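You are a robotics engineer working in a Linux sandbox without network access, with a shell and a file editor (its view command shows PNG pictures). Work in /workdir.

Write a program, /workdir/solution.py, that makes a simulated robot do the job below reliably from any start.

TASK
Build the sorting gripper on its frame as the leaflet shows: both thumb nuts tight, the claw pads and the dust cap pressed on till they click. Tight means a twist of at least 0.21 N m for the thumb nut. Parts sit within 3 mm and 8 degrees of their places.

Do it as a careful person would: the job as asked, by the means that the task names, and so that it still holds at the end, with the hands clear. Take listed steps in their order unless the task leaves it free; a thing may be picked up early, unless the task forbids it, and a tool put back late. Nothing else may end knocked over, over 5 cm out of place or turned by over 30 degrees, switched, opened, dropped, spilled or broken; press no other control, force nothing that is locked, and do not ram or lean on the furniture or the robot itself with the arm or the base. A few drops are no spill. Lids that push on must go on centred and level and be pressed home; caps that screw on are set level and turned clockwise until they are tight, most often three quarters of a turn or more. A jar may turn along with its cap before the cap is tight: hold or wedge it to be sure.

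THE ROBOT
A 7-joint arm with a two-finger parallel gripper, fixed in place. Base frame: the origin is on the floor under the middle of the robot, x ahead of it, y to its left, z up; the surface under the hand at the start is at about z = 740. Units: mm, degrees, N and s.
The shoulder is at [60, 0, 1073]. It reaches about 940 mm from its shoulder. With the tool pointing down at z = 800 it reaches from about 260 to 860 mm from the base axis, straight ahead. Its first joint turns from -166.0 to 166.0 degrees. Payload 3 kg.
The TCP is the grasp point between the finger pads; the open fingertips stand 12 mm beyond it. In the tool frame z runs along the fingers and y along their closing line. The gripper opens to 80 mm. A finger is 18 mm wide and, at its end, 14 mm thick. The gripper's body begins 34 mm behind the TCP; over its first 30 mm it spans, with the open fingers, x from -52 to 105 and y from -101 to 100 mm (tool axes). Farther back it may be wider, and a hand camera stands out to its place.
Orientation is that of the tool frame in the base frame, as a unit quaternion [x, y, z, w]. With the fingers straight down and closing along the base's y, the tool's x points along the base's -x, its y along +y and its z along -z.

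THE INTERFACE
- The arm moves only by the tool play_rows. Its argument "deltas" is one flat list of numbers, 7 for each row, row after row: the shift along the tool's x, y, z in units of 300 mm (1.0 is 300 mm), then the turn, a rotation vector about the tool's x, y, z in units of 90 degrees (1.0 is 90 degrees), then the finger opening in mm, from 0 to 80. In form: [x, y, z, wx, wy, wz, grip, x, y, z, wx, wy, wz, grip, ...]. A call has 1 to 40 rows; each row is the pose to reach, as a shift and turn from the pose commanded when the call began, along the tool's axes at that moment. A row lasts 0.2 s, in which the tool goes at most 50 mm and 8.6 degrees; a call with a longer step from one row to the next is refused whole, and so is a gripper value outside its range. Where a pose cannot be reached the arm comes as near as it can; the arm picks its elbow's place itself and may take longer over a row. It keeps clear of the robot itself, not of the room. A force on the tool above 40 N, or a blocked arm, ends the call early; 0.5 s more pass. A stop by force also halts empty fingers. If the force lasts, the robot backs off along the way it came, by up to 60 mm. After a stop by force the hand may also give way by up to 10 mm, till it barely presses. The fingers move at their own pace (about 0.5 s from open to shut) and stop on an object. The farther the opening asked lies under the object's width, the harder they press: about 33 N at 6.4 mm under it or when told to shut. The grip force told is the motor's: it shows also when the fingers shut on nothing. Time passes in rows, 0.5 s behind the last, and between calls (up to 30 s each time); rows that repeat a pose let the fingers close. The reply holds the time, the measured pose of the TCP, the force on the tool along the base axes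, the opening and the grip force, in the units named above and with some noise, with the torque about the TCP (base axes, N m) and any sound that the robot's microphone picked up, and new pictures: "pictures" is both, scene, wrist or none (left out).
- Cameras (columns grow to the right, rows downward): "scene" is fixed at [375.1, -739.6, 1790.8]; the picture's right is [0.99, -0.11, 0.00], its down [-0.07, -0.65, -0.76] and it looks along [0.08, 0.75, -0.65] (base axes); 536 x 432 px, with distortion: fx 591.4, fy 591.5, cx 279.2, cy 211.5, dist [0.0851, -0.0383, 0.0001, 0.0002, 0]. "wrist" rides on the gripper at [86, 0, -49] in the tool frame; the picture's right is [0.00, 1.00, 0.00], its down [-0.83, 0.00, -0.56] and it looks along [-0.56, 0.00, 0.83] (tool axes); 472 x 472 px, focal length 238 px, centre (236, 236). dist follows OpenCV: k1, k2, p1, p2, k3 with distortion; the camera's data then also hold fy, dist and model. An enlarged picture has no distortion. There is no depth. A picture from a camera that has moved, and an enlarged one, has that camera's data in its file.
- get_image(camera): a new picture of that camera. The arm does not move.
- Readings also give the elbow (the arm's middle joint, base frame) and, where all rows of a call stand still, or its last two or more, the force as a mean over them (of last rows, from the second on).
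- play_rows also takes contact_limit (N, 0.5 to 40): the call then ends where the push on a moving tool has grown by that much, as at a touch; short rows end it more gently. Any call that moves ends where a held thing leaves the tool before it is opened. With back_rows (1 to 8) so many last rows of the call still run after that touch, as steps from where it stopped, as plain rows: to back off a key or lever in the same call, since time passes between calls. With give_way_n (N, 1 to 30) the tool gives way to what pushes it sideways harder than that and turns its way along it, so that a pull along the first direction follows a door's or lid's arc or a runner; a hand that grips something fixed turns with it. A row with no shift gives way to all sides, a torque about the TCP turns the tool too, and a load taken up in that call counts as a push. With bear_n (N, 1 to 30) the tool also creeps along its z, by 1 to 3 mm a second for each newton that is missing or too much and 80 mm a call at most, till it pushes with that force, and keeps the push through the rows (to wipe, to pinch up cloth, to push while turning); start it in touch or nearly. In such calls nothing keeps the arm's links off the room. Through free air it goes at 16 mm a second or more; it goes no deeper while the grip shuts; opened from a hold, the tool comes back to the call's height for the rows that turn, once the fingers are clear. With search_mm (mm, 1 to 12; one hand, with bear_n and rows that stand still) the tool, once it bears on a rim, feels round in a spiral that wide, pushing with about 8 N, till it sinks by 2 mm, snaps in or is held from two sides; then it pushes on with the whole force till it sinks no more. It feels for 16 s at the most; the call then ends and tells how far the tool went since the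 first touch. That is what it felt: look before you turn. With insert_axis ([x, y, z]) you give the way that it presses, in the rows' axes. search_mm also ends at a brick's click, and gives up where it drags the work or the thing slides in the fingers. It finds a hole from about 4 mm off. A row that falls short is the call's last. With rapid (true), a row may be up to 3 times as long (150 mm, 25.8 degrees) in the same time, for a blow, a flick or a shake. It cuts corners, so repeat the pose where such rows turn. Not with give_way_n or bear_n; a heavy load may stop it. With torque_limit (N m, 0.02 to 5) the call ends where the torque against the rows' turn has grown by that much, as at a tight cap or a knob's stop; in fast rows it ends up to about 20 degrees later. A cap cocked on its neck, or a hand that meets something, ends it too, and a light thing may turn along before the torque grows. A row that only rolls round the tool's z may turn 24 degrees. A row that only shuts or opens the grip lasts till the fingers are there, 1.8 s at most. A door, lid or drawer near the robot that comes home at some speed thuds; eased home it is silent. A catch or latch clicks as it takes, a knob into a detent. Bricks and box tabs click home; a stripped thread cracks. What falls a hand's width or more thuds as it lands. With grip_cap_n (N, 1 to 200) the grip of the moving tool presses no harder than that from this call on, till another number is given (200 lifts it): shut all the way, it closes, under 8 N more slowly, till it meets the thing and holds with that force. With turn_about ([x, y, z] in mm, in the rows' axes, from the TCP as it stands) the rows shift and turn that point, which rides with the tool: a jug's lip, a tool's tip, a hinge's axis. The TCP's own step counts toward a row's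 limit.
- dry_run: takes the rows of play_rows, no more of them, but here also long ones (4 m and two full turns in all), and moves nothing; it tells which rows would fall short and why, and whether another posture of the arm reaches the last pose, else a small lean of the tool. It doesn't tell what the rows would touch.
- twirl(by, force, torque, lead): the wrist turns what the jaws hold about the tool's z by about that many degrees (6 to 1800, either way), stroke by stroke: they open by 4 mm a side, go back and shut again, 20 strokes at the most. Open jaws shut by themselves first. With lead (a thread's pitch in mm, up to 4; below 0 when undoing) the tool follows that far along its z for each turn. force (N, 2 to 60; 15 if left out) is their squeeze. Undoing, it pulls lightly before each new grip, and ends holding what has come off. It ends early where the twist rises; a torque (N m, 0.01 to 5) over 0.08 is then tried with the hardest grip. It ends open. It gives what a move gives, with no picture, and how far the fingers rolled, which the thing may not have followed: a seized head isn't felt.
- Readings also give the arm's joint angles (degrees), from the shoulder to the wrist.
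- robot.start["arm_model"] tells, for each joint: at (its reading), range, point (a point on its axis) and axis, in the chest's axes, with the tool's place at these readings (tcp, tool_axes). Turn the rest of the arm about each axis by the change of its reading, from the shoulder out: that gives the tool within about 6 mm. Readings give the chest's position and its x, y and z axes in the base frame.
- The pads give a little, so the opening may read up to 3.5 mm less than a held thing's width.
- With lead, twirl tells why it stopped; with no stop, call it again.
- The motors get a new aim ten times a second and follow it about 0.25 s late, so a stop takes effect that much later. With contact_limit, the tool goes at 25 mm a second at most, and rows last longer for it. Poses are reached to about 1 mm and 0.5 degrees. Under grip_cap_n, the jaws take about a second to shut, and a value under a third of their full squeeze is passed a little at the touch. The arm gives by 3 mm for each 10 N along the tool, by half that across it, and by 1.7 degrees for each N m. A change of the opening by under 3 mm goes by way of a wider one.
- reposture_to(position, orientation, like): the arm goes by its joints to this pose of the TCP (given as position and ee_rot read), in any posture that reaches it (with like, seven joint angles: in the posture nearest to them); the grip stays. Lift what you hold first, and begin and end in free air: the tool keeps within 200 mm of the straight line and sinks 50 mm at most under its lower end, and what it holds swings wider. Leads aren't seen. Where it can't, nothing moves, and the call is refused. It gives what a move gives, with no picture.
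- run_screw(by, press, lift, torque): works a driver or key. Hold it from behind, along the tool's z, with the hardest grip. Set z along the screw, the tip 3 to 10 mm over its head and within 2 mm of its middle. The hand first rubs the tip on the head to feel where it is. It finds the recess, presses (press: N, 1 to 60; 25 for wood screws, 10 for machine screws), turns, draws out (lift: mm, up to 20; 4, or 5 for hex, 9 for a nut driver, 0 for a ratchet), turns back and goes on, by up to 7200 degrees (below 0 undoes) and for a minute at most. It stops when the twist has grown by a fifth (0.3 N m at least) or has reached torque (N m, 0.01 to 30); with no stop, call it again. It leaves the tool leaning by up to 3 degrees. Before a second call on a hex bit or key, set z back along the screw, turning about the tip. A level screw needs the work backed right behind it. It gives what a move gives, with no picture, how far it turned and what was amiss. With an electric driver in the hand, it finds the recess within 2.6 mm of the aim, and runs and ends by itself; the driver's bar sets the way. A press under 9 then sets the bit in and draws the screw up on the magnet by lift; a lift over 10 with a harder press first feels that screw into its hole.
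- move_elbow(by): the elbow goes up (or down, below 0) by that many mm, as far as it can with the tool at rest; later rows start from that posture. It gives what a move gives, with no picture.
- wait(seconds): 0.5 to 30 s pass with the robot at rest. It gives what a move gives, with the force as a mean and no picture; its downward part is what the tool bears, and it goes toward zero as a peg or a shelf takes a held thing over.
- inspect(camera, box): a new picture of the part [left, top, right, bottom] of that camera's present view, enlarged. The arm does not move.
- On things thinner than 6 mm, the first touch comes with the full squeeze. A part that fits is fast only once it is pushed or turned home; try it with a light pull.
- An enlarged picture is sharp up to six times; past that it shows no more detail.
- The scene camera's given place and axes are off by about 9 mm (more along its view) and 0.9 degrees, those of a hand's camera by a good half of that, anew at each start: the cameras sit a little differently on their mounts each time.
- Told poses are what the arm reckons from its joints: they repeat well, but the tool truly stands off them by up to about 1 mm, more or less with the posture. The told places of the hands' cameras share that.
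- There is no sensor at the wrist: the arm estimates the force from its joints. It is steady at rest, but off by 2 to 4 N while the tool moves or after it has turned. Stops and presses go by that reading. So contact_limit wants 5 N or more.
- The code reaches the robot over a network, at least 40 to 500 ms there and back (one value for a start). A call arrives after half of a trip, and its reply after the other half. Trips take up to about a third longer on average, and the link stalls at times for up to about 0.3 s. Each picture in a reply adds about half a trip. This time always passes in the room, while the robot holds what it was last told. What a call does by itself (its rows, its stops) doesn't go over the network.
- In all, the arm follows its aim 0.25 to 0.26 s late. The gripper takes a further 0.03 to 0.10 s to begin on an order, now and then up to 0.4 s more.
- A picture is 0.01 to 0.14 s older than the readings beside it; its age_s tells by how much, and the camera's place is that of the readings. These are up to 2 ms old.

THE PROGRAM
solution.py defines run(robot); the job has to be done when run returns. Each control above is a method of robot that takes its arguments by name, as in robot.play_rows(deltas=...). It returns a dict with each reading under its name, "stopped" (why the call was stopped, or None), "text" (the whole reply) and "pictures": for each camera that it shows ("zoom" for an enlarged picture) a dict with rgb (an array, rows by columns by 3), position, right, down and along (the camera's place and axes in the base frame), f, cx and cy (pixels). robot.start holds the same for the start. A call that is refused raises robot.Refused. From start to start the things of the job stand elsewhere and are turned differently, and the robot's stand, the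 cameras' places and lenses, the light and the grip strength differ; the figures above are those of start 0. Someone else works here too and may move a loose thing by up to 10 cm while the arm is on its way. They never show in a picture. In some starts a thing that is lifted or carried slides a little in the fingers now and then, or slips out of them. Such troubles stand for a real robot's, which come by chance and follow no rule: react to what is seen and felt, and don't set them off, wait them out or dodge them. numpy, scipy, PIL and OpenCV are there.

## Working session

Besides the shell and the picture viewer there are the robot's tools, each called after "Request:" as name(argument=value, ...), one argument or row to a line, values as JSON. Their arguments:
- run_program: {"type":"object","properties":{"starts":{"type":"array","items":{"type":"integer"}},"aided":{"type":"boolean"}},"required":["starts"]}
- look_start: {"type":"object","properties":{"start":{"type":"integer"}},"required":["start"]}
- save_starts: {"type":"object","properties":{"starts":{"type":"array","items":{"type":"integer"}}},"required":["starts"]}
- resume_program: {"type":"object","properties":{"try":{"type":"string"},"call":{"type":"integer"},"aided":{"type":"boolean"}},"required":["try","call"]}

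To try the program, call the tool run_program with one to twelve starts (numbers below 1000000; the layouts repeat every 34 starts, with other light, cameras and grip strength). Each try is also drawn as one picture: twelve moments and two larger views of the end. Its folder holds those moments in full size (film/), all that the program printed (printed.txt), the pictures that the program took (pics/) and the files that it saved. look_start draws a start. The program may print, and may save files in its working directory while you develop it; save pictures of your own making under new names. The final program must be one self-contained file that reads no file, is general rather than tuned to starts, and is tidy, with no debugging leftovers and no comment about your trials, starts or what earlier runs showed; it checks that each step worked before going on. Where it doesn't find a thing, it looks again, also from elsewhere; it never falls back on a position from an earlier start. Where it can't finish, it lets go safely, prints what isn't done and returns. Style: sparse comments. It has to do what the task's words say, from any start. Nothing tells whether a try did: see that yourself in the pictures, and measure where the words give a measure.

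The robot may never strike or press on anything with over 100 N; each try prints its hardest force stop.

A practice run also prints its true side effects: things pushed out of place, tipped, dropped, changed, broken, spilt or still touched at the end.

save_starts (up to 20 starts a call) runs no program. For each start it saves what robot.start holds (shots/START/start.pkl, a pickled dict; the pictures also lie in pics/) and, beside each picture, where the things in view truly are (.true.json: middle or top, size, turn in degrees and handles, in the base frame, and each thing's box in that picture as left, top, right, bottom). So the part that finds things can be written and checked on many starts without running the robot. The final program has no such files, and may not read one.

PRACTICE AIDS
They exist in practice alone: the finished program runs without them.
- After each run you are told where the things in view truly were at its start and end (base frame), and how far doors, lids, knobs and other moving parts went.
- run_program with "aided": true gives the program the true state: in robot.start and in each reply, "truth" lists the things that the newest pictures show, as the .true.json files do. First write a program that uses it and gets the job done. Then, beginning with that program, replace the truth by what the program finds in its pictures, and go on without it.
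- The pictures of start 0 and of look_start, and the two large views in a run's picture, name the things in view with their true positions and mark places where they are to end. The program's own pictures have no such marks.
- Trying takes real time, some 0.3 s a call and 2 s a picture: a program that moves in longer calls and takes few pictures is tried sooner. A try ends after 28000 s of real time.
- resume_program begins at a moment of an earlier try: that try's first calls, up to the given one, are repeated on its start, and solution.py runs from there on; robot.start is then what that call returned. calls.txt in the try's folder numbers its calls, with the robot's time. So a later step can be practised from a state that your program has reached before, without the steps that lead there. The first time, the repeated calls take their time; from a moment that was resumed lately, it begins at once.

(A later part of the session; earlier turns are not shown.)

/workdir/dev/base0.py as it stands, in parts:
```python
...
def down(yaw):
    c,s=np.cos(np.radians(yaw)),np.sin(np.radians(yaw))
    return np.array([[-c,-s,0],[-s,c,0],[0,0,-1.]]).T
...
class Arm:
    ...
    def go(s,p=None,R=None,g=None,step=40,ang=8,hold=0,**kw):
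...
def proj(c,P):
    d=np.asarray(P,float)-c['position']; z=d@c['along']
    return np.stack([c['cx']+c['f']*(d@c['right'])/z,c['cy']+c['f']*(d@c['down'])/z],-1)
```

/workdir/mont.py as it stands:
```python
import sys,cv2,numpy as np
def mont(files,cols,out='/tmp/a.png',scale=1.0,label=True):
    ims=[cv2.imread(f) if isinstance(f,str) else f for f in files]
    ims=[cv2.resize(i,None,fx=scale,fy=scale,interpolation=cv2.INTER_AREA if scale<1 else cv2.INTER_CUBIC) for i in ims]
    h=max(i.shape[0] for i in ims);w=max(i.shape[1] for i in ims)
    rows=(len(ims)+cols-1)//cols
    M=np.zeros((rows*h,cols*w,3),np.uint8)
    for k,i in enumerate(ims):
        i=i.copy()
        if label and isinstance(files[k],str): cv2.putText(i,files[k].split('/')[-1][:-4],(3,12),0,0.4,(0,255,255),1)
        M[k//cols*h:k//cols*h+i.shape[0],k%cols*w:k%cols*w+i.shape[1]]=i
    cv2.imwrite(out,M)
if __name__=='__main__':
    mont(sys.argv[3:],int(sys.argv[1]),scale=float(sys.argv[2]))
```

View /tmp/a.png

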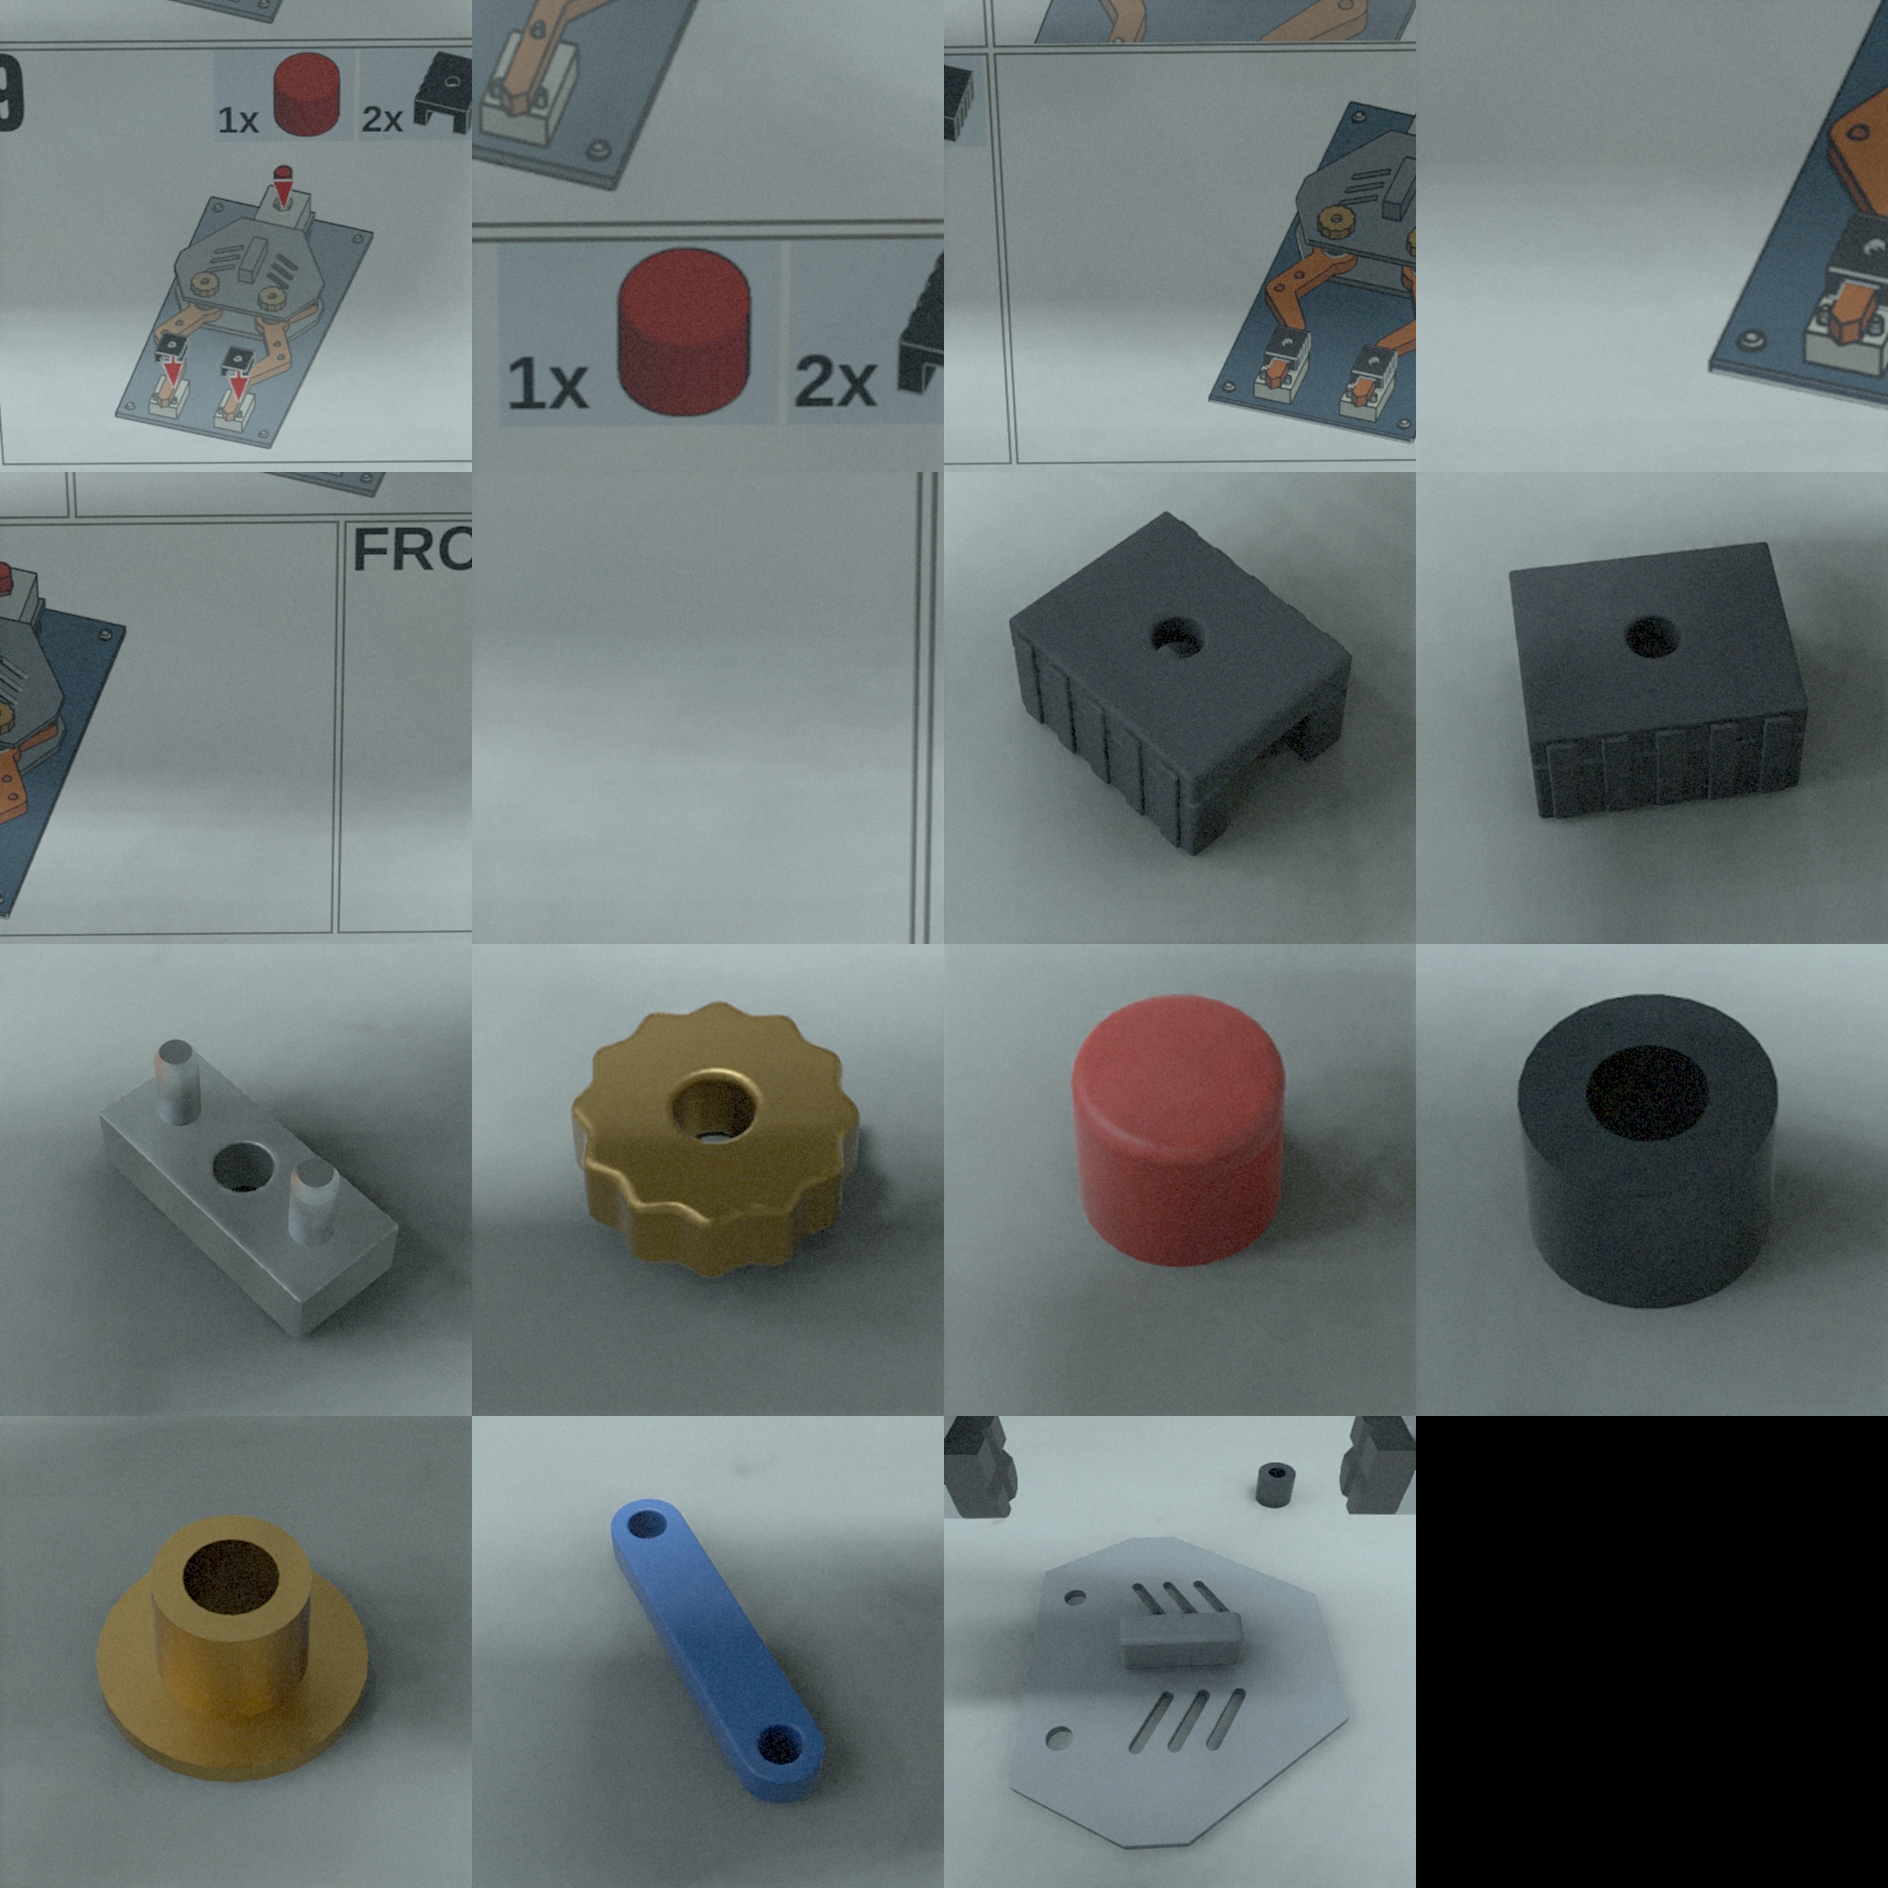

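```bash
cd /workdir; cat > dev/tools.py <<'E'
import json,glob,cv2,numpy as np
def load(f):
    c=json.load(open(f[:-4]+'.json'))
    for k in ('position','right','down','along','dist'):
        if k in c: c[k]=np.array(c[k],float)
    c['rgb']=cv2.imread(f)[...,::-1].copy(); c['file']=f
    return c
def back(c,uv,z):
    uv=np.asarray(uv,float)
    d=c['along']+((uv[...,:1]-c['cx'])*c['right']+(uv[...,1:]-c['cy'])*c['down'])/c['f']
    return c['position']+d*((z-c['position'][2])/d[...,2:])
E
python3 -c "
import sys;sys.path.insert(0,'dev')
from tools import *
c=load('runs/004_start8/pics/014_wrist.png');print(c['position'],c['along'])
print(back(c,[[169,85],[311,85],[312,365],[170,365]],746))
print(back(c,[[203,215],[281,215]],830))
print(open('runs/005_start8/pics/002_zoom.json').read())
"
cat dev/base0.py > solution.py; cat >> solution.py <<'E'
LOG=[]
def zoom(robot,cam,P,half):
    q=proj(cam,P); h=max(20,half*cam['f']/((np.array(P)-cam['position'])@cam['along']))
    try:
        r=robot.inspect(camera='wrist',box=[int(max(0,q[0]-h)),int(max(0,q[1]-h)),int(min(472,q[0]+h)),int(min(472,q[1]+h))])
        LOG.append(r)
    except robot.Refused as e: print('ref',e)
def run(robot):
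    a=Arm(robot)
    O=np.array([437,350,740.]); u=np.array([.707,-.707,0]); v=np.array([.707,.707,0]); w=np.array([0,0,1.])
    F=lambda x,y,z:O+u*x+v*y+w*z
    for yaw,p,tilt in ((45,(0,0,200),0),(135,(0,0,160),0),(-45,(0,0,160),0),(-70,(0,-40,150),0),(-45,(0,50,120),0),(45,(0,70,120),0),(135,(0,50,120),0),(135,(0,-130,110),0),(45,(0,-110,140),0),(-45,(0,-130,110),0),(45,(0,70,140),30)):
        R=down(yaw)@Rot.from_euler('y',tilt,degrees=True).as_matrix()
        if abs(Rot.from_matrix(a.R.T@R).magnitude())>2.5: a.go(None,down(45))
        r=a.go(F(*p),R,hold=3,pictures='wrist'); LOG.append(r)
        print(r['position'],np.round(a.p,1),r['joint angles'],r['contact_force'])
        cam=r['pictures']['wrist']
        if p[1]>-100:
            zoom(robot,cam,F(0,0,55),55); zoom(robot,cam,F(0,85,35),45); zoom(robot,cam,F(0,160,65),45)
        else:
            zoom(robot,cam,F(-38,-130,30),35);zoom(robot,cam,F(38,-130,30),35)
    for P,h,yaws in (((320,461,752),110,(155,65,-25)),((579,245,752),110,(123,33,-57)),((219,660,754),100,(150,60,-30)),((647,166,755),40,(90,0,-90)),((589,24,745),50,(70,-20,-100)),((647,-115,748),20,(60,-100)),((721,-112,749),30,(60,-30,-100)),((458,143,748),25,(90,-90)),((706,346,749),25,(90,-80)),((147,527,749),20,(150,-20))):
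        a.go([a.p[0],a.p[1],960]); a.go([P[0],P[1],960],down(np.mean(yaws)))
        for yaw in yaws:
            R=down(yaw)
            r=a.go(np.array(P)+[0,0,110 if h>60 else 80]-R[:,0]*(60 if h>60 else 10),R,hold=3,pictures='wrist'); LOG.append(r)
            zoom(robot,r['pictures']['wrist'],P,h)
    pickle.dump(LOG,open('log.pkl','wb'))
E
```

```text
[ 450.6  368.4 1049.2] [ 0.0036  0.0032 -1.    ]
[[377.25796951 173.64979651 746.        ]
 [249.46505185 300.37471236 746.        ]
 [498.64659568 554.32289314 746.        ]
 [627.20605547 426.92757703 746.        ]]
[[459.33820016 334.05521317 830.        ]
 [408.44887796 384.5027935  830.        ]]
{"position": [418.6, 560.7, 950.8], "right": [-0.7055, 0.7088, -0.002], "down": [0.5083, 0.508, 0.6954], "along": [0.4939, 0.4896, -0.7187], "f": 1103.9, "cx": 231.4, "cy": 300.8, "age_s": 0.031}
```

Request:
run_program(
  starts=[8],
  aided=true,
)

```text
start 8: the program ran to its end; ended at 197 s after 114 calls; force stops 0; side effects: none; picture: runs/006_start8/film.png
truly, at the start (base frame, mm): flanged bush middle [441.0, 580.0, 749.0], turned 71.0 degrees; left claw middle [320.0, 461.0, 755.0], turned -25.0 degrees; drive link middle [589.0, 24.0, 745.0], turned 70.0 degrees; post spacer middle [352.0, 710.0, 749.0], turned 132.0 degrees; flanged bush middle [706.0, 346.0, 749.0], turned 123.0 degrees; right claw middle [579.0, 245.0, 755.0], turned -57.0 degrees; drive link middle [768.0, 238.0, 745.0], turned -92.0 degrees; post spacer middle [147.0, 527.0, 749.0], turned 77.0 degrees; drive yoke middle [647.0, 166.0, 755.0], turned -94.0 degrees; cover plate middle [219.0, 660.0, 754.0], turned -133.0 degrees; claw pad middle [776.0, 24.0, 749.0], turned 178.0 degrees; thumb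 nut middle [458.0, 143.0, 748.0], turned -107.0 degrees; claw pad middle [721.0, -112.0, 749.0], turned -127.0 degrees; thumb nut middle [723.0, 74.0, 748.0], turned 119.0 degrees; dust cap middle [647.0, -115.0, 748.0], turned 111.0 degrees; leaflet middle [664.0, 593.0, 873.0], turned -45.0 degrees
truly, at the end (base frame, mm): flanged bush middle [441.0, 580.0, 749.0], turned 71.0 degrees; left claw middle [320.0, 461.0, 755.0], turned -25.0 degrees; drive link middle [589.0, 24.0, 745.0], turned 70.0 degrees; post spacer middle [352.0, 710.0, 749.0], turned 132.0 degrees; flanged bush middle [706.0, 346.0, 749.0], turned 123.0 degrees; right claw middle [579.0, 245.0, 755.0], turned -57.0 degrees; drive link middle [768.0, 238.0, 745.0], turned -92.0 degrees; post spacer middle [147.0, 527.0, 749.0], turned 77.0 degrees; drive yoke middle [647.0, 166.0, 755.0], turned -94.0 degrees; cover plate middle [219.0, 660.0, 754.0], turned -133.0 degrees; claw pad middle [776.0, 24.0, 749.0], turned 178.0 degrees; thumb nut middle [458.0, 143.0, 748.0], turned -107.0 degrees; claw pad middle [721.0, -112.0, 749.0], turned -127.0 degrees; thumb nut middle [723.0, 74.0, 748.0], turned 119.0 degrees
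[436.8, 349.9, 940.0] [437. 350. 940.] [44.3, 5.1, -1.4, 133.5, 0.0, 41.3, -2.2] [-0.8, 1.8, 1.3]
[437.0, 350.1, 899.7] [437. 350. 900.] [36.3, 9.8, 6.5, 134.5, -2.0, 35.6, -90.8] [-1.9, 2.0, 0.5]
[436.7, 350.2, 899.8] [437. 350. 900.] [54.8, 10.0, -11.7, 134.5, 3.6, 35.6, 85.3] [-1.5, -0.4, 0.9]
[408.5, 322.0, 889.9] [408.7 321.7 890. ] [56.9, 5.9, -13.8, 142.3, 2.3, 32.1, 111.2] [0.0, 0.4, 0.2]
ref 533 is not a number from 0 to 472
[472.0, 385.4, 859.8] [472.4 385.4 860. ] [53.8, 21.7, -10.6, 124.3, 7.2, 34.6, 83.3] [-0.6, -0.8, 0.0]
[486.6, 399.3, 859.8] [486.5 399.5 860. ] [37.6, 24.0, 5.5, 120.1, -3.9, 35.9, 0.9] [-0.8, 1.1, -0.1]
[472.8, 385.3, 859.5] [472.4 385.4 860. ] [20.5, 23.1, 22.1, 124.1, -15.0, 35.1, -81.6] [-1.9, 1.0, -0.1]
[345.5, 257.7, 849.8] [345.1 258.1 850. ] [13.8, 0.7, 28.0, 159.1, -1.2, 20.1, -92.0] [-2.9, 1.0, 1.3]
[359.3, 271.9, 880.3] [359.2 272.2 880. ] [13.5, -2.8, 29.3, 155.6, 2.9, 26.9, -4.8] [-1.7, 0.4, 1.1]
[344.8, 258.2, 849.5] [345.1 258.1 850. ] [11.7, 0.7, 30.3, 159.2, -0.8, 20.1, 87.6] [0.5, 0.0, 0.9]
[486.7, 399.1, 880.0] [486.5 399.5 880. ] [17.9, 42.3, 31.9, 89.9, -19.2, 84.7, 10.8] [-0.7, 0.0, 0.5]
```

```bash
cd /workdir; ls runs/006*/; python3 mont.py 4 1 $(ls runs/006_start8/pics/*.png | sed -n '7,14p;23,26p;30,33p')
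```

```text
calls.txt
film
film.png
log.pkl
pics
printed.txt
solution.py
```

View /tmp/a.png

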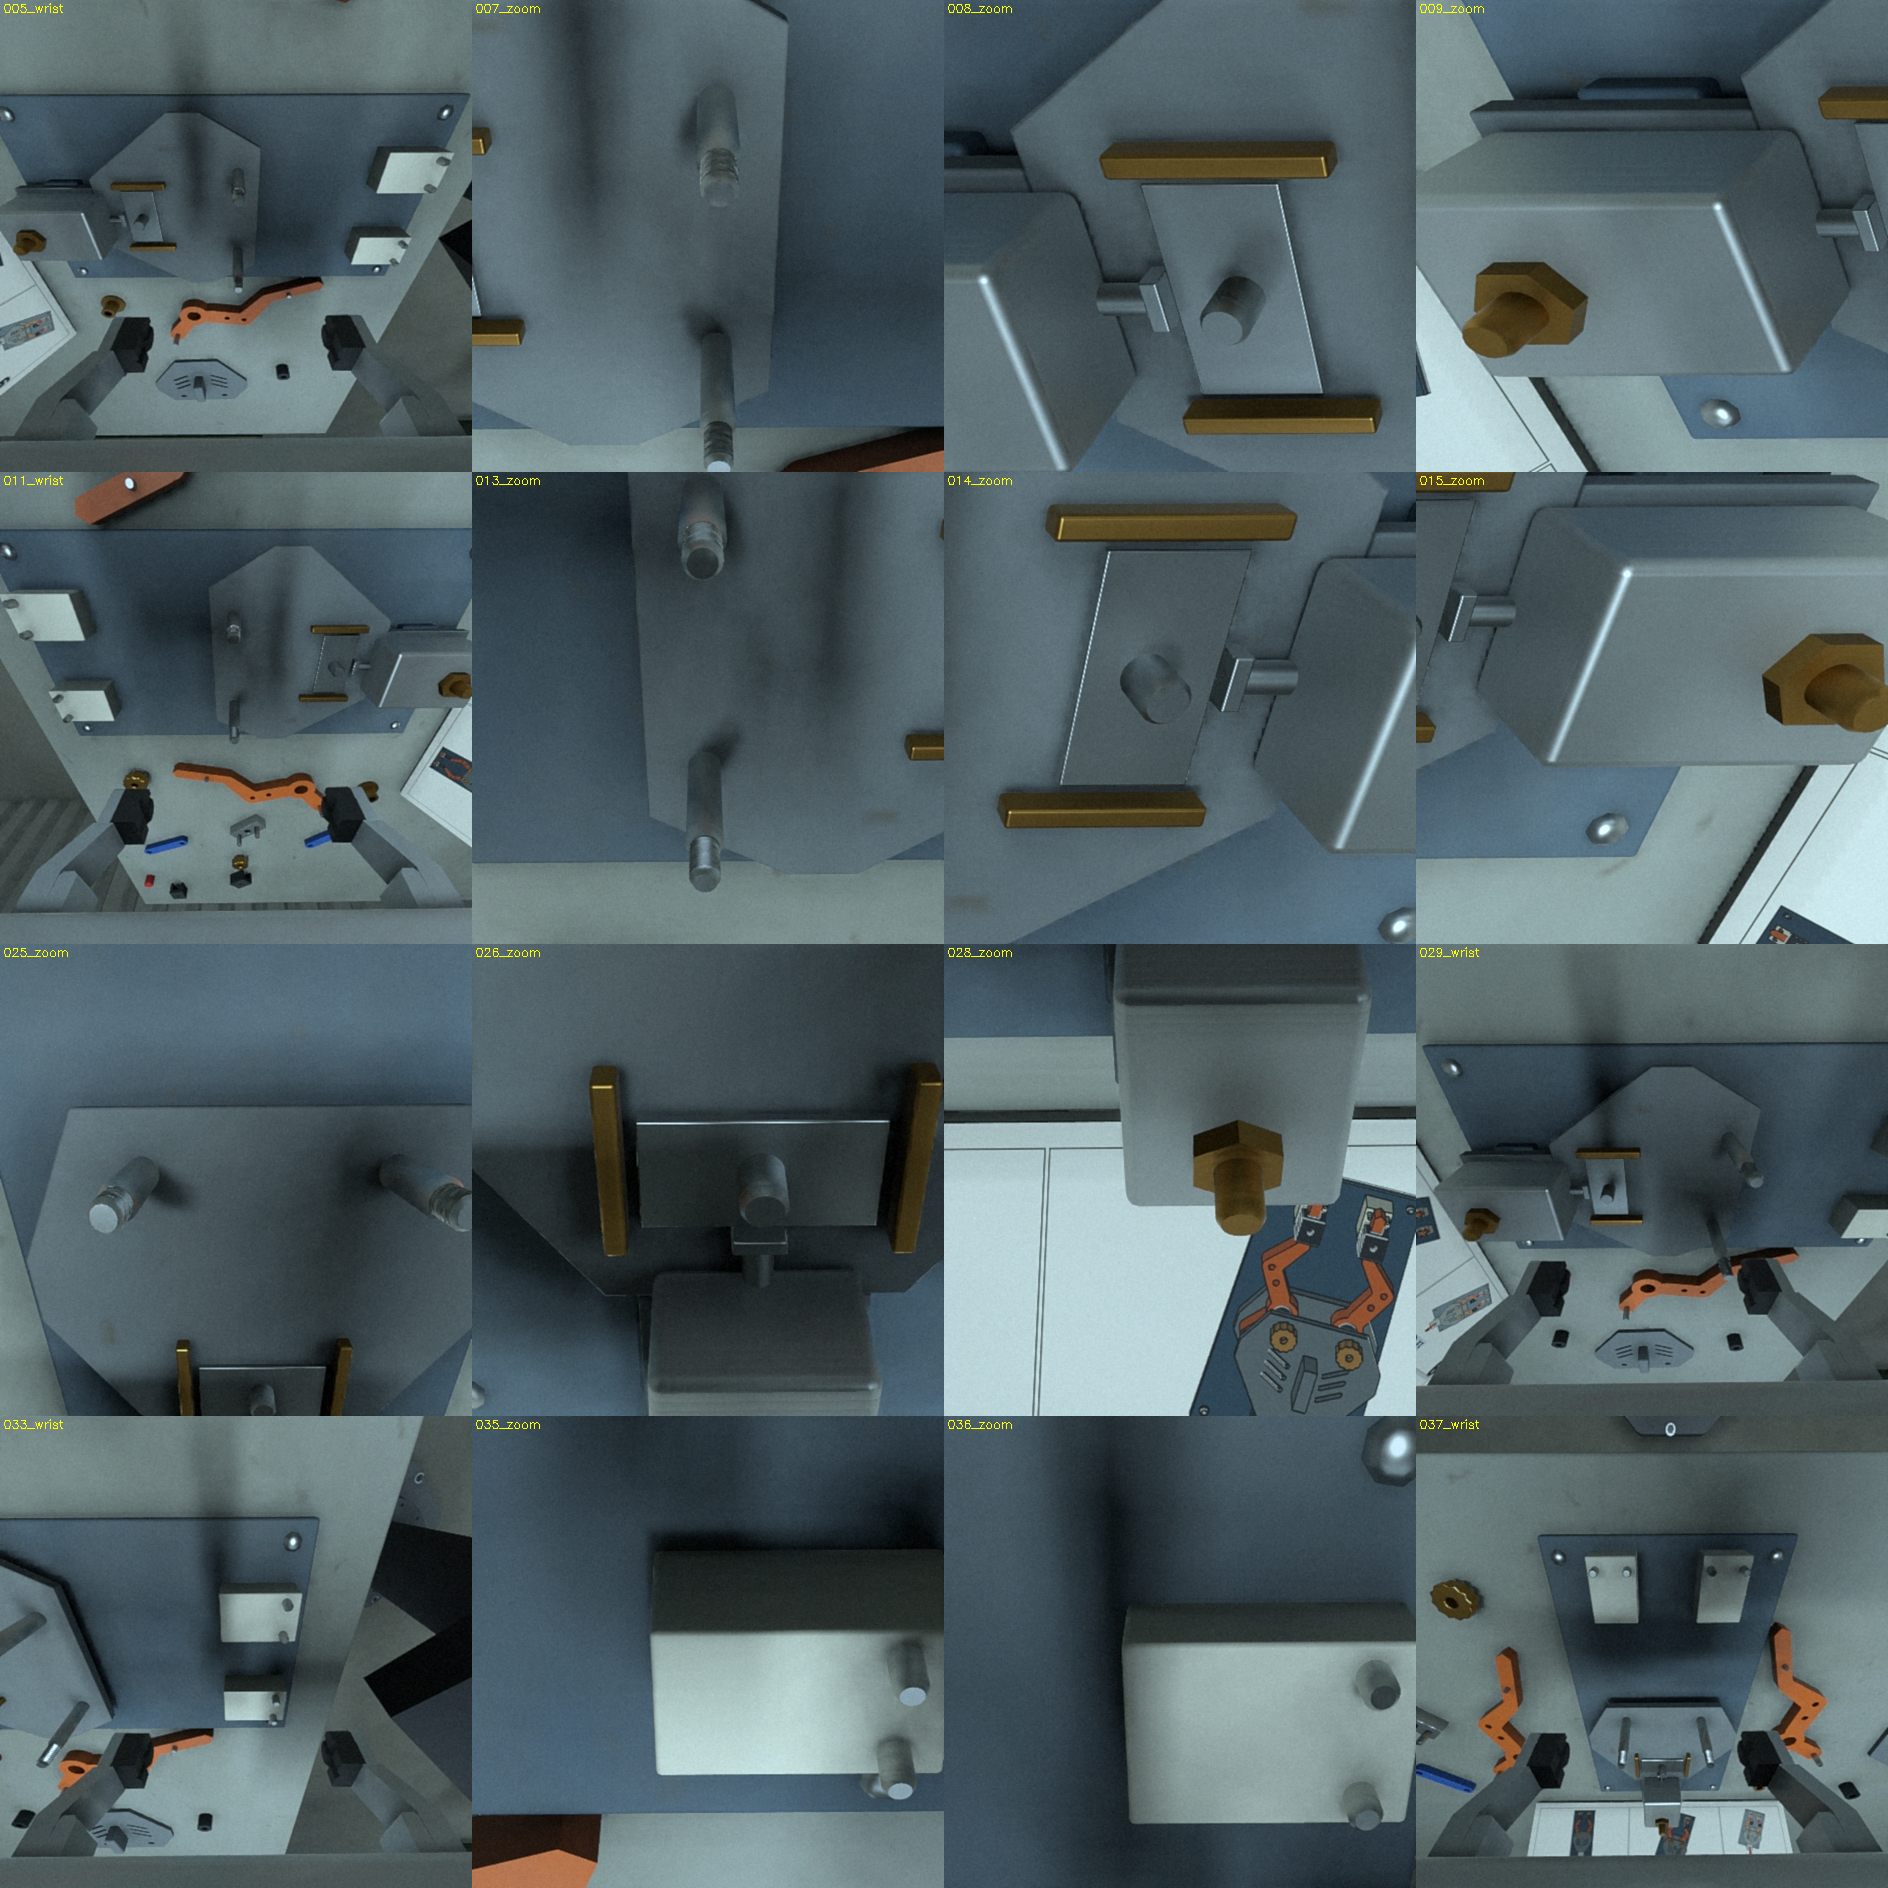

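```bash
cd /workdir; mkdir -p src; cat > src/10_geom.py <<'E'
import cv2
import numpy as np
from scipy import ndimage
from scipy.spatial.transform import Rotation

UP = np.array([0.0, 0.0, 1.0])


# ---------------------------------------------------------------- poses (4 x 4, mm, degrees)

def pose(x=0.0, y=0.0, z=0.0, yaw=0.0):
    c, s = np.cos(np.radians(yaw)), np.sin(np.radians(yaw))
    return np.array([[c, -s, 0, x], [s, c, 0, y], [0, 0, 1, z], [0, 0, 0, 1.0]])


def twist(v):
    """Pose from a shift and a rotation vector."""
    T = np.eye(4)
    T[:3, :3] = cv2.Rodrigues(np.radians(np.asarray(v[3:6], float)))[0]
    T[:3, 3] = v[:3]
    return T


def inv(T):
    return np.linalg.inv(T)


def apply(T, points):
    return np.asarray(points, float) @ T[:3, :3].T + T[:3, 3]


def shifted(T, by):
    return pose(*by) @ T


def raised(T, dz):
    return pose(z=dz) @ T


def yaw_of(T):
    return float(np.degrees(np.arctan2(T[1, 0], T[0, 0])))


def tilt_of(T):
    return float(np.degrees(np.arccos(np.clip(T[2, 2], -1, 1))))


def turn_of(T):
    return Rotation.from_matrix(T[:3, :3]).as_rotvec(degrees=True)


def bearing(v):
    return float(np.degrees(np.arctan2(v[1], v[0])))


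def wrap(angle, period=360.0):
    return (angle + period / 2) % period - period / 2


def norm(v):
    return np.linalg.norm(v, axis=-1)


def unit(v):
    return v / np.maximum(norm(v), 1e-9)[..., None]


# ---------------------------------------------------------------- solids

def circle(x, y, diameter, n=32):
    a = np.arange(n) * 2 * np.pi / n
    return np.c_[x + diameter / 2 * np.cos(a), y + diameter / 2 * np.sin(a)]


def box(x0, x1, y0, y1):
    return np.array([[x0, y0], [x1, y0], [x1, y1], [x0, y1]], float)


def cross2(a, b):
    return a[..., 0] * b[..., 1] - a[..., 1] * b[..., 0]


def anticlockwise(polygon):
    polygon = np.asarray(polygon, float)
    return polygon if cross2(polygon, np.roll(polygon, -1, 0)).sum() > 0 else polygon[::-1]


def walk(polygon, step):
    """Evenly spaced points on a closed outline, and its direction at each."""
    side = np.roll(polygon, -1, 0) - polygon
    run = np.r_[0, np.cumsum(norm(side))]
    n = max(12, int(run[-1] / step))
    at = (np.arange(n) + 0.5) * run[-1] / n
    i = np.searchsorted(run, at) - 1
    along = unit(side)[i]
    return polygon[i] + along * (at - run[i])[:, None], along


def inside(polygon, points):
    a, b = polygon, np.roll(polygon, -1, 0)
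    x, y = points[:, :1], points[:, 1:2]
    spans = (a[:, 1] > y) != (b[:, 1] > y)
    meet = a[:, 0] + (y - a[:, 1]) * (b[:, 0] - a[:, 0]) / (b[:, 1] - a[:, 1] + 1e-12)
    return (spans & (x < meet)).sum(1) % 2 == 1


def at_height(xy, z):
    return np.c_[xy, np.broadcast_to(z, len(xy))]


class Prism:
    """An upright extrusion. `marks` names the edges worth matching: top, bottom, sides."""

    def __init__(self, outline, z0, z1, holes=(), marks='tbs'):
        self.outline = anticlockwise(outline)
        self.z0, self.z1, self.holes, self.marks = z0, z1, holes, marks

    def edges(self, eye, step):
        found = []
        xy, along = walk(self.outline, step)
        facing = cross2(eye[:2] - xy, along) > 0
        for mark, z, open_to_eye in (('t', self.z1, eye[2] > self.z1), ('b', self.z0, eye[2] < self.z0)):
            if mark in self.marks:
                keep = facing | open_to_eye
                found.append((at_height(xy[keep], z), at_height(along[keep], 0)))
                for hole in self.holes if open_to_eye else ():
                    rim, way = walk(hole, step)
                    found.append((at_height(rim, z), at_height(way, 0)))
        if 's' in self.marks:
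            side = np.roll(self.outline, -1, 0) - self.outline
            front = cross2(eye[:2] - self.outline, side) > 0
            n = max(1, int((self.z1 - self.z0) / step))
            heights = self.z0 + (np.arange(n) + 0.5) * (self.z1 - self.z0) / n
            for corner in self.outline[front != np.roll(front, 1)]:
                found.append((at_height(np.tile(corner, (n, 1)), heights), np.tile(UP, (n, 1))))
        return found

    def hides(self, points, eye):
        ray = eye - points
        dz = np.where(np.abs(ray[:, 2]) < 1e-6, 1e-6, ray[:, 2])
        ta, tb = (self.z0 + 0.05 - points[:, 2]) / dz, (self.z1 - 0.05 - points[:, 2]) / dz
        t0 = np.maximum(np.minimum(ta, tb), 0.4 / norm(ray))
        t1 = np.minimum(np.maximum(ta, tb), 1.0)
        p = points[:, :2] + ray[:, :2] * t0[:, None]
        q = points[:, :2] + ray[:, :2] * t1[:, None]
        near = ((t1 > t0) & (np.minimum(p, q) < self.outline.max(0)).all(1)
                & (np.maximum(p, q) > self.outline.min(0)).all(1))
        hidden = np.zeros(len(points), bool)
        if near.any():
            p, q = p[near, None], q[near, None]
            a, b = self.outline, np.roll(self.outline, -1, 0)
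            cut = ((cross2(b - a, p - a) * cross2(b - a, q - a) < 0)
                   & (cross2(q - p, a - p) * cross2(q - p, b - p) < 0))
            hidden[near] = cut.any(1) | inside(a, p[:, 0])
        return hidden


def hidden_by(shape, T, points, eye):
    back = inv(T)
    points, eye = apply(back, points), apply(back, eye)
    return np.any([prism.hides(points, eye) for prism in shape], 0)


def visible_edges(shape, T, view, step, others=()):
    """Edge points and directions of a shape, in its own axes, that a view should show."""
    eye = apply(inv(T), view.eye)
    found = [e for prism in shape for e in prism.edges(eye, step)]
    points, along = np.vstack([e[0] for e in found]), np.vstack([e[1] for e in found])
    keep = view.shows(apply(T, points))
    points, along = points[keep], along[keep]
    keep = np.ones(len(points), bool)
    for other, place in [(shape, T), *others, *view.blockers]:
        keep &= ~hidden_by(other, place, apply(T, points), view.eye)
    return points[keep], along[keep]

E
cat > src/30_fit.py <<'E'

# ---------------------------------------------------------------- pictures and edge fitting

class View:
    """A picture without distortion; `mount` corrects the camera pose that came with it."""

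    def __init__(self, picture, mount=np.eye(4), blockers=()):
        self.rgb = np.ascontiguousarray(picture['rgb'], np.uint8)
        self.f, self.centre = float(picture['f']), np.array([picture['cx'], picture['cy']], float) - 0.5
        self.told = np.eye(4)
        axes = np.c_[picture['right'], picture['down'], picture['along']]
        self.told[:3, :3] = Rotation.from_matrix(axes).as_matrix()
        self.told[:3, 3] = picture['position']
        self.blockers = list(blockers)
        self.size = np.array(self.rgb.shape[1::-1])
        self.tone = np.log(cv2.GaussianBlur(self.rgb.astype(np.float32), (0, 0), 0.9) + 25)
        self.remount(mount)

    def remount(self, mount):
        self.T = self.told @ mount
        self.eye = self.T[:3, 3]

    def project(self, points, T=None):
        T = self.T if T is None else T
        local = (np.asarray(points, float) - T[:3, 3]) @ T[:3, :3]
        return self.centre + self.f * local[..., :2] / np.maximum(local[..., 2:], 1e-3)

    def mm_per_px(self, points):
        return np.maximum((np.asarray(points, float) - self.eye) @ self.T[:3, 2], 1.0) / self.f

    def shows(self, points, margin=4):
        px = self.project(points)
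        return ((px > margin) & (px < self.size - 1 - margin)).all(-1)

    def on_level(self, px, z):
        px = (np.asarray(px, float) - self.centre) / self.f
        ray = px @ self.T[:3, :2].T + self.T[:3, 2]
        return self.eye + ray * (z - self.eye[2]) / np.minimum(ray[..., 2:], -1e-3)

    def normals(self, points, along):
        px = self.project(points)
        way = unit(self.project(points + 0.1 * along) - px)
        return px, np.stack([-way[..., 1], way[..., 0]], -1)


def sample(image, px):
    flat = px.reshape(-1, 2).astype(np.float32)
    grid = np.resize(flat, (len(flat) // 1024 + 1, 1024, 2))
    out = cv2.remap(image, grid, None, cv2.INTER_LINEAR, borderMode=cv2.BORDER_REPLICATE)
    return out.reshape(-1, *image.shape[2:])[:len(flat)].reshape(*px.shape[:-1], *image.shape[2:])


class Matches:
    """For each model edge point, the picture's edges that lie across it within `reach` mm."""

    def __init__(self, view, T, points, along, reach, step):
        self.view, self.points = view, points
        world = apply(T, points)
        self.px, self.normal = view.normals(world, along @ T[:3, :3].T)
        self.scale = view.mm_per_px(world)
        self.sigma = np.hypot(0.12, 0.3 * self.scale)
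        typical = float(np.median(self.scale))
        pitch = max(0.5, 0.08 / typical)
        span = max(2, int(round(0.15 / typical / pitch)))
        n = int(np.clip(reach / typical, 3, 90) / pitch) + span + 1
        across = np.arange(-n, n + 1) * pitch
        beside = np.linspace(-1, 1, 5) * np.clip(min(0.4 * step, 0.7) / typical, 1, 6)
        way = self.normal[:, ::-1] * [1, -1]
        grid = (self.px[:, None, None] + self.normal[:, None, None] * across[:, None, None]
                + way[:, None, None] * beside[:, None])
        profile = sample(view.tone, grid).mean(2)
        change = profile[:, 2 * span:] - profile[:, :-2 * span]
        grey = change.mean(-1)
        slope = np.sqrt(grey ** 2 + 1.5 * ((change - grey[..., None]) ** 2).mean(-1))
        floor = np.median(slope, 1, keepdims=True) if slope.shape[1] > 8 * span else slope.min(1, keepdims=True)
        left, mid, right = slope[:, :-2], slope[:, 1:-1], slope[:, 2:]
        peak = np.where((mid > left) & (mid >= right), np.maximum(mid - floor, 0), 0)
        where = across[span + 1:-span - 1] + pitch * 0.5 * (left - right) / np.minimum(left - 2 * mid + right, -1e-6)
        best = np.argsort(-peak, 1)[:, :4]
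        self.where, strength = np.take_along_axis(where, best, 1), np.take_along_axis(peak, best, 1)
        self.worth = strength ** 2 / (strength ** 2 + 0.04 ** 2) * (strength / (strength[:, :1] + 1e-6)) ** 0.35

    def moved(self, T, camera=None):
        return ((self.view.project(apply(T, self.points), camera) - self.px) * self.normal).sum(1)

    def choose(self, moved, tolerance):
        """The likeliest edge for each point, and how much it counts."""
        tolerance = np.maximum(tolerance, 2.5 * self.sigma)
        off = (self.where - moved[:, None]) * (self.scale / tolerance)[:, None]
        weight = self.worth * np.exp(-0.5 * np.minimum(off ** 2, 60))
        pick, rows = weight.argmax(1), np.arange(len(moved))
        return self.where[rows, pick], weight[rows, pick]


def settle(matches, motion, spread, tolerances, start=None):
    """Robust Gauss-Newton. motion(x, matches) gives the points' travel; spread is the prior on x."""
    spread = np.asarray(spread, float)
    free = np.flatnonzero(spread > 0)
    x = np.zeros(len(spread)) if start is None else start.copy()
    gain = np.concatenate([m.scale / m.sigma for m in matches])
    for tolerance in tolerances:
        now = [motion(x, m) for m in matches]
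        target, weight = (np.concatenate(v) for v in zip(*[m.choose(d, tolerance) for m, d in zip(matches, now)]))
        now = np.concatenate(now)
        slopes = np.array([np.concatenate([motion(x + 0.01 * np.eye(len(x))[k], m) for m in matches]) - now
                           for k in free]).T / 0.01
        w = 0.3 * weight * gain ** 2
        system = slopes.T @ (slopes * w[:, None]) + np.diag(spread[free] ** -2.0)
        x[free] += np.linalg.solve(system, slopes.T @ (w * (target - now)) - x[free] / spread[free] ** 2)
    return x


def gather(shape, T, views, reach, step, others=()):
    found = [(view, *visible_edges(shape, T, view, step, others)) for view in views]
    return [Matches(view, T, points, along, reach, step) for view, points, along in found if len(points) > 3]


def fit(shape, T, views, spread, reaches=(4, 1.5), step=1.5, others=()):
    """Refine a pose on the edges of the pictures. Returns it with the share of edges confirmed."""
    x, matches = np.zeros(6), []
    for reach in reaches:
        matches = gather(shape, T @ twist(x), views, reach, step, others)
        if sum(len(m.points) for m in matches) < 12:
            return T, 0.0
        tolerances = np.geomspace(reach / 2, reach / 7, 5)
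        x = settle(matches, lambda v, m: m.moved(T @ twist(v)), spread, tolerances, x)
    T = T @ twist(x)
    return T, float(np.concatenate([m.choose(m.moved(T), 0.4)[1] for m in matches]).mean())


def fit_with_mount(shape, T, views, spread, reaches, step=4):
    """Like fit, but also finds the correction of the camera's mount that all the views share."""
    x = np.zeros(12)
    for reach in reaches:
        matches = gather(shape, T @ twist(x), views, reach, step)
        x = settle(matches, lambda v, m: m.moved(T @ twist(v), m.view.told @ twist(v[6:])),
                   spread, np.geomspace(reach / 2, reach / 6, 5), x)
        for view in views:
            view.remount(twist(x[6:]))
    return T @ twist(x), twist(x[6:])

E
cat > dev/t1.py <<'E'
exec(open('src/10_geom.py').read());exec(open('src/30_fit.py').read())
import pickle,sys
sys.path.insert(0,'.');from mont import mont
np.set_printoptions(precision=2,suppress=True,linewidth=160)
L=pickle.load(open('runs/006_start8/log.pkl','rb'))
V=[View(list(r['pictures'].values())[0]) for r in L]
def draw(v,items,step=1.5,gam=.7):
    im=(255*(v.rgb[...,::-1]/255.)**gam).astype('uint8').copy()
    for sh,T in items:
        P,_=visible_edges(sh,T,v,step)
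        for q in v.project(apply(T,P)): im[int(round(q[1])),int(round(q[0]))]=(0,255,0)
    return im
def ortho(v,T,z,x0,x1,y0,y1,s,grid=10,gam=.7):
    xs=np.arange(x0,x1,1/s);ys=np.arange(y1,y0,-1/s)
    X,Y=np.meshgrid(xs,ys);P=np.stack([X,Y,X*0+z],-1)
    im=cv2.remap(v.rgb,v.project(apply(T,P)).astype('float32'),None,cv2.INTER_CUBIC)[...,::-1]
    im=(255*(im/255.)**gam).astype('uint8').copy();g=im.copy()
    for x in range(int(np.ceil(x0/grid))*grid,int(x1),grid):
        u=int(round((x-x0)*s));cv2.line(g,(u,0),(u,9999),(0,255,255),1);cv2.putText(im,str(x),(u+1,10),0,.35,(255,255,255));cv2.putText(g,str(x),(u+1,10),0,.35,(255,255,255))
    for y in range(int(np.ceil(y0/grid))*grid,int(y1),grid):
        u=int(round((y1-y)*s));cv2.line(g,(0,u),(9999,u),(0,255,255),1);cv2.putText(im,str(y),(0,u-1),0,.35,(255,255,255));cv2.putText(g,str(y),(0,u-1),0,.35,(255,255,255))
    return cv2.addWeighted(im,.75,g,.25,0)
if __name__=='__main__':
    print([(i,int(v.f)) for i,v in enumerate(V)]); print(L[1].keys())
    W=[v for v in V[:40] if v.f<240]
    sh=[Prism(box(-90,90,-180,180),0,6)]
    T,M=fit_with_mount(sh,pose(438,364,740,-44.7),W,[20,20,.01,0,0,5,5,5,5,1,1,1],(15,10,6,3))
    print(T[:3,3],yaw_of(T),M[:3,3],turn_of(M))
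    for v in V:v.remount(M)
    pickle.dump((T,M),open('dev/cal0.pkl','wb'))
    mont([ortho(V[i],T,z,-100,100,-190,200,2.4,20) for i,z in ((0,30),(4,30),(8,30))],3)
E
python3 dev/t1.py
```

```text
[(0, 238), (1, 893), (2, 1425), (3, 1521), (4, 238), (5, 750), (6, 1005), (7, 872), (8, 238), (9, 745), (10, 996), (11, 872), (12, 238), (13, 666), (14, 798), (15, 238), (16, 602), (17, 821), (18, 695), (19, 238), (20, 436), (21, 872), (22, 962), (23, 238), (24, 608), (25, 827), (26, 699), (27, 238), (28, 1185), (29, 893), (30, 238), (31, 1125), (32, 1125), (33, 238), (34, 879), (35, 1172), (36, 238), (37, 717), (38, 1005), (39, 886), (40, 238), (41, 311), (42, 238), (43, 311), (44, 238), (45, 308), (46, 238), (47, 311), (48, 238), (49, 310), (50, 238), (51, 307), (52, 238), (53, 341), (54, 238), (55, 342), (56, 238), (57, 340), (58, 238), (59, 872), (60, 238), (61, 866), (62, 238), (63, 866), (64, 238), (65, 695), (66, 238), (67, 695), (68, 238), (69, 695), (70, 238), (71, 1732), (72, 238), (73, 1732), (74, 238), (75, 1160), (76, 238), (77, 1148), (78, 238), (79, 1160), (80, 238), (81, 1390), (82, 238), (83, 1390), (84, 238), (85, 2447), (86, 238), (87, 2502), (88, 238), (89, 2502), (90, 238), (91, 2746)]
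dict_keys(['stopped', 'text', '3.75 times; it has an f, cx and cy of its own', 'truth', 'pictures'])
[432.76 359.37 740.  ] -44.91304040813641 [-1.03 -6.08 -1.95] [-0.15  0.24  0.36]
```

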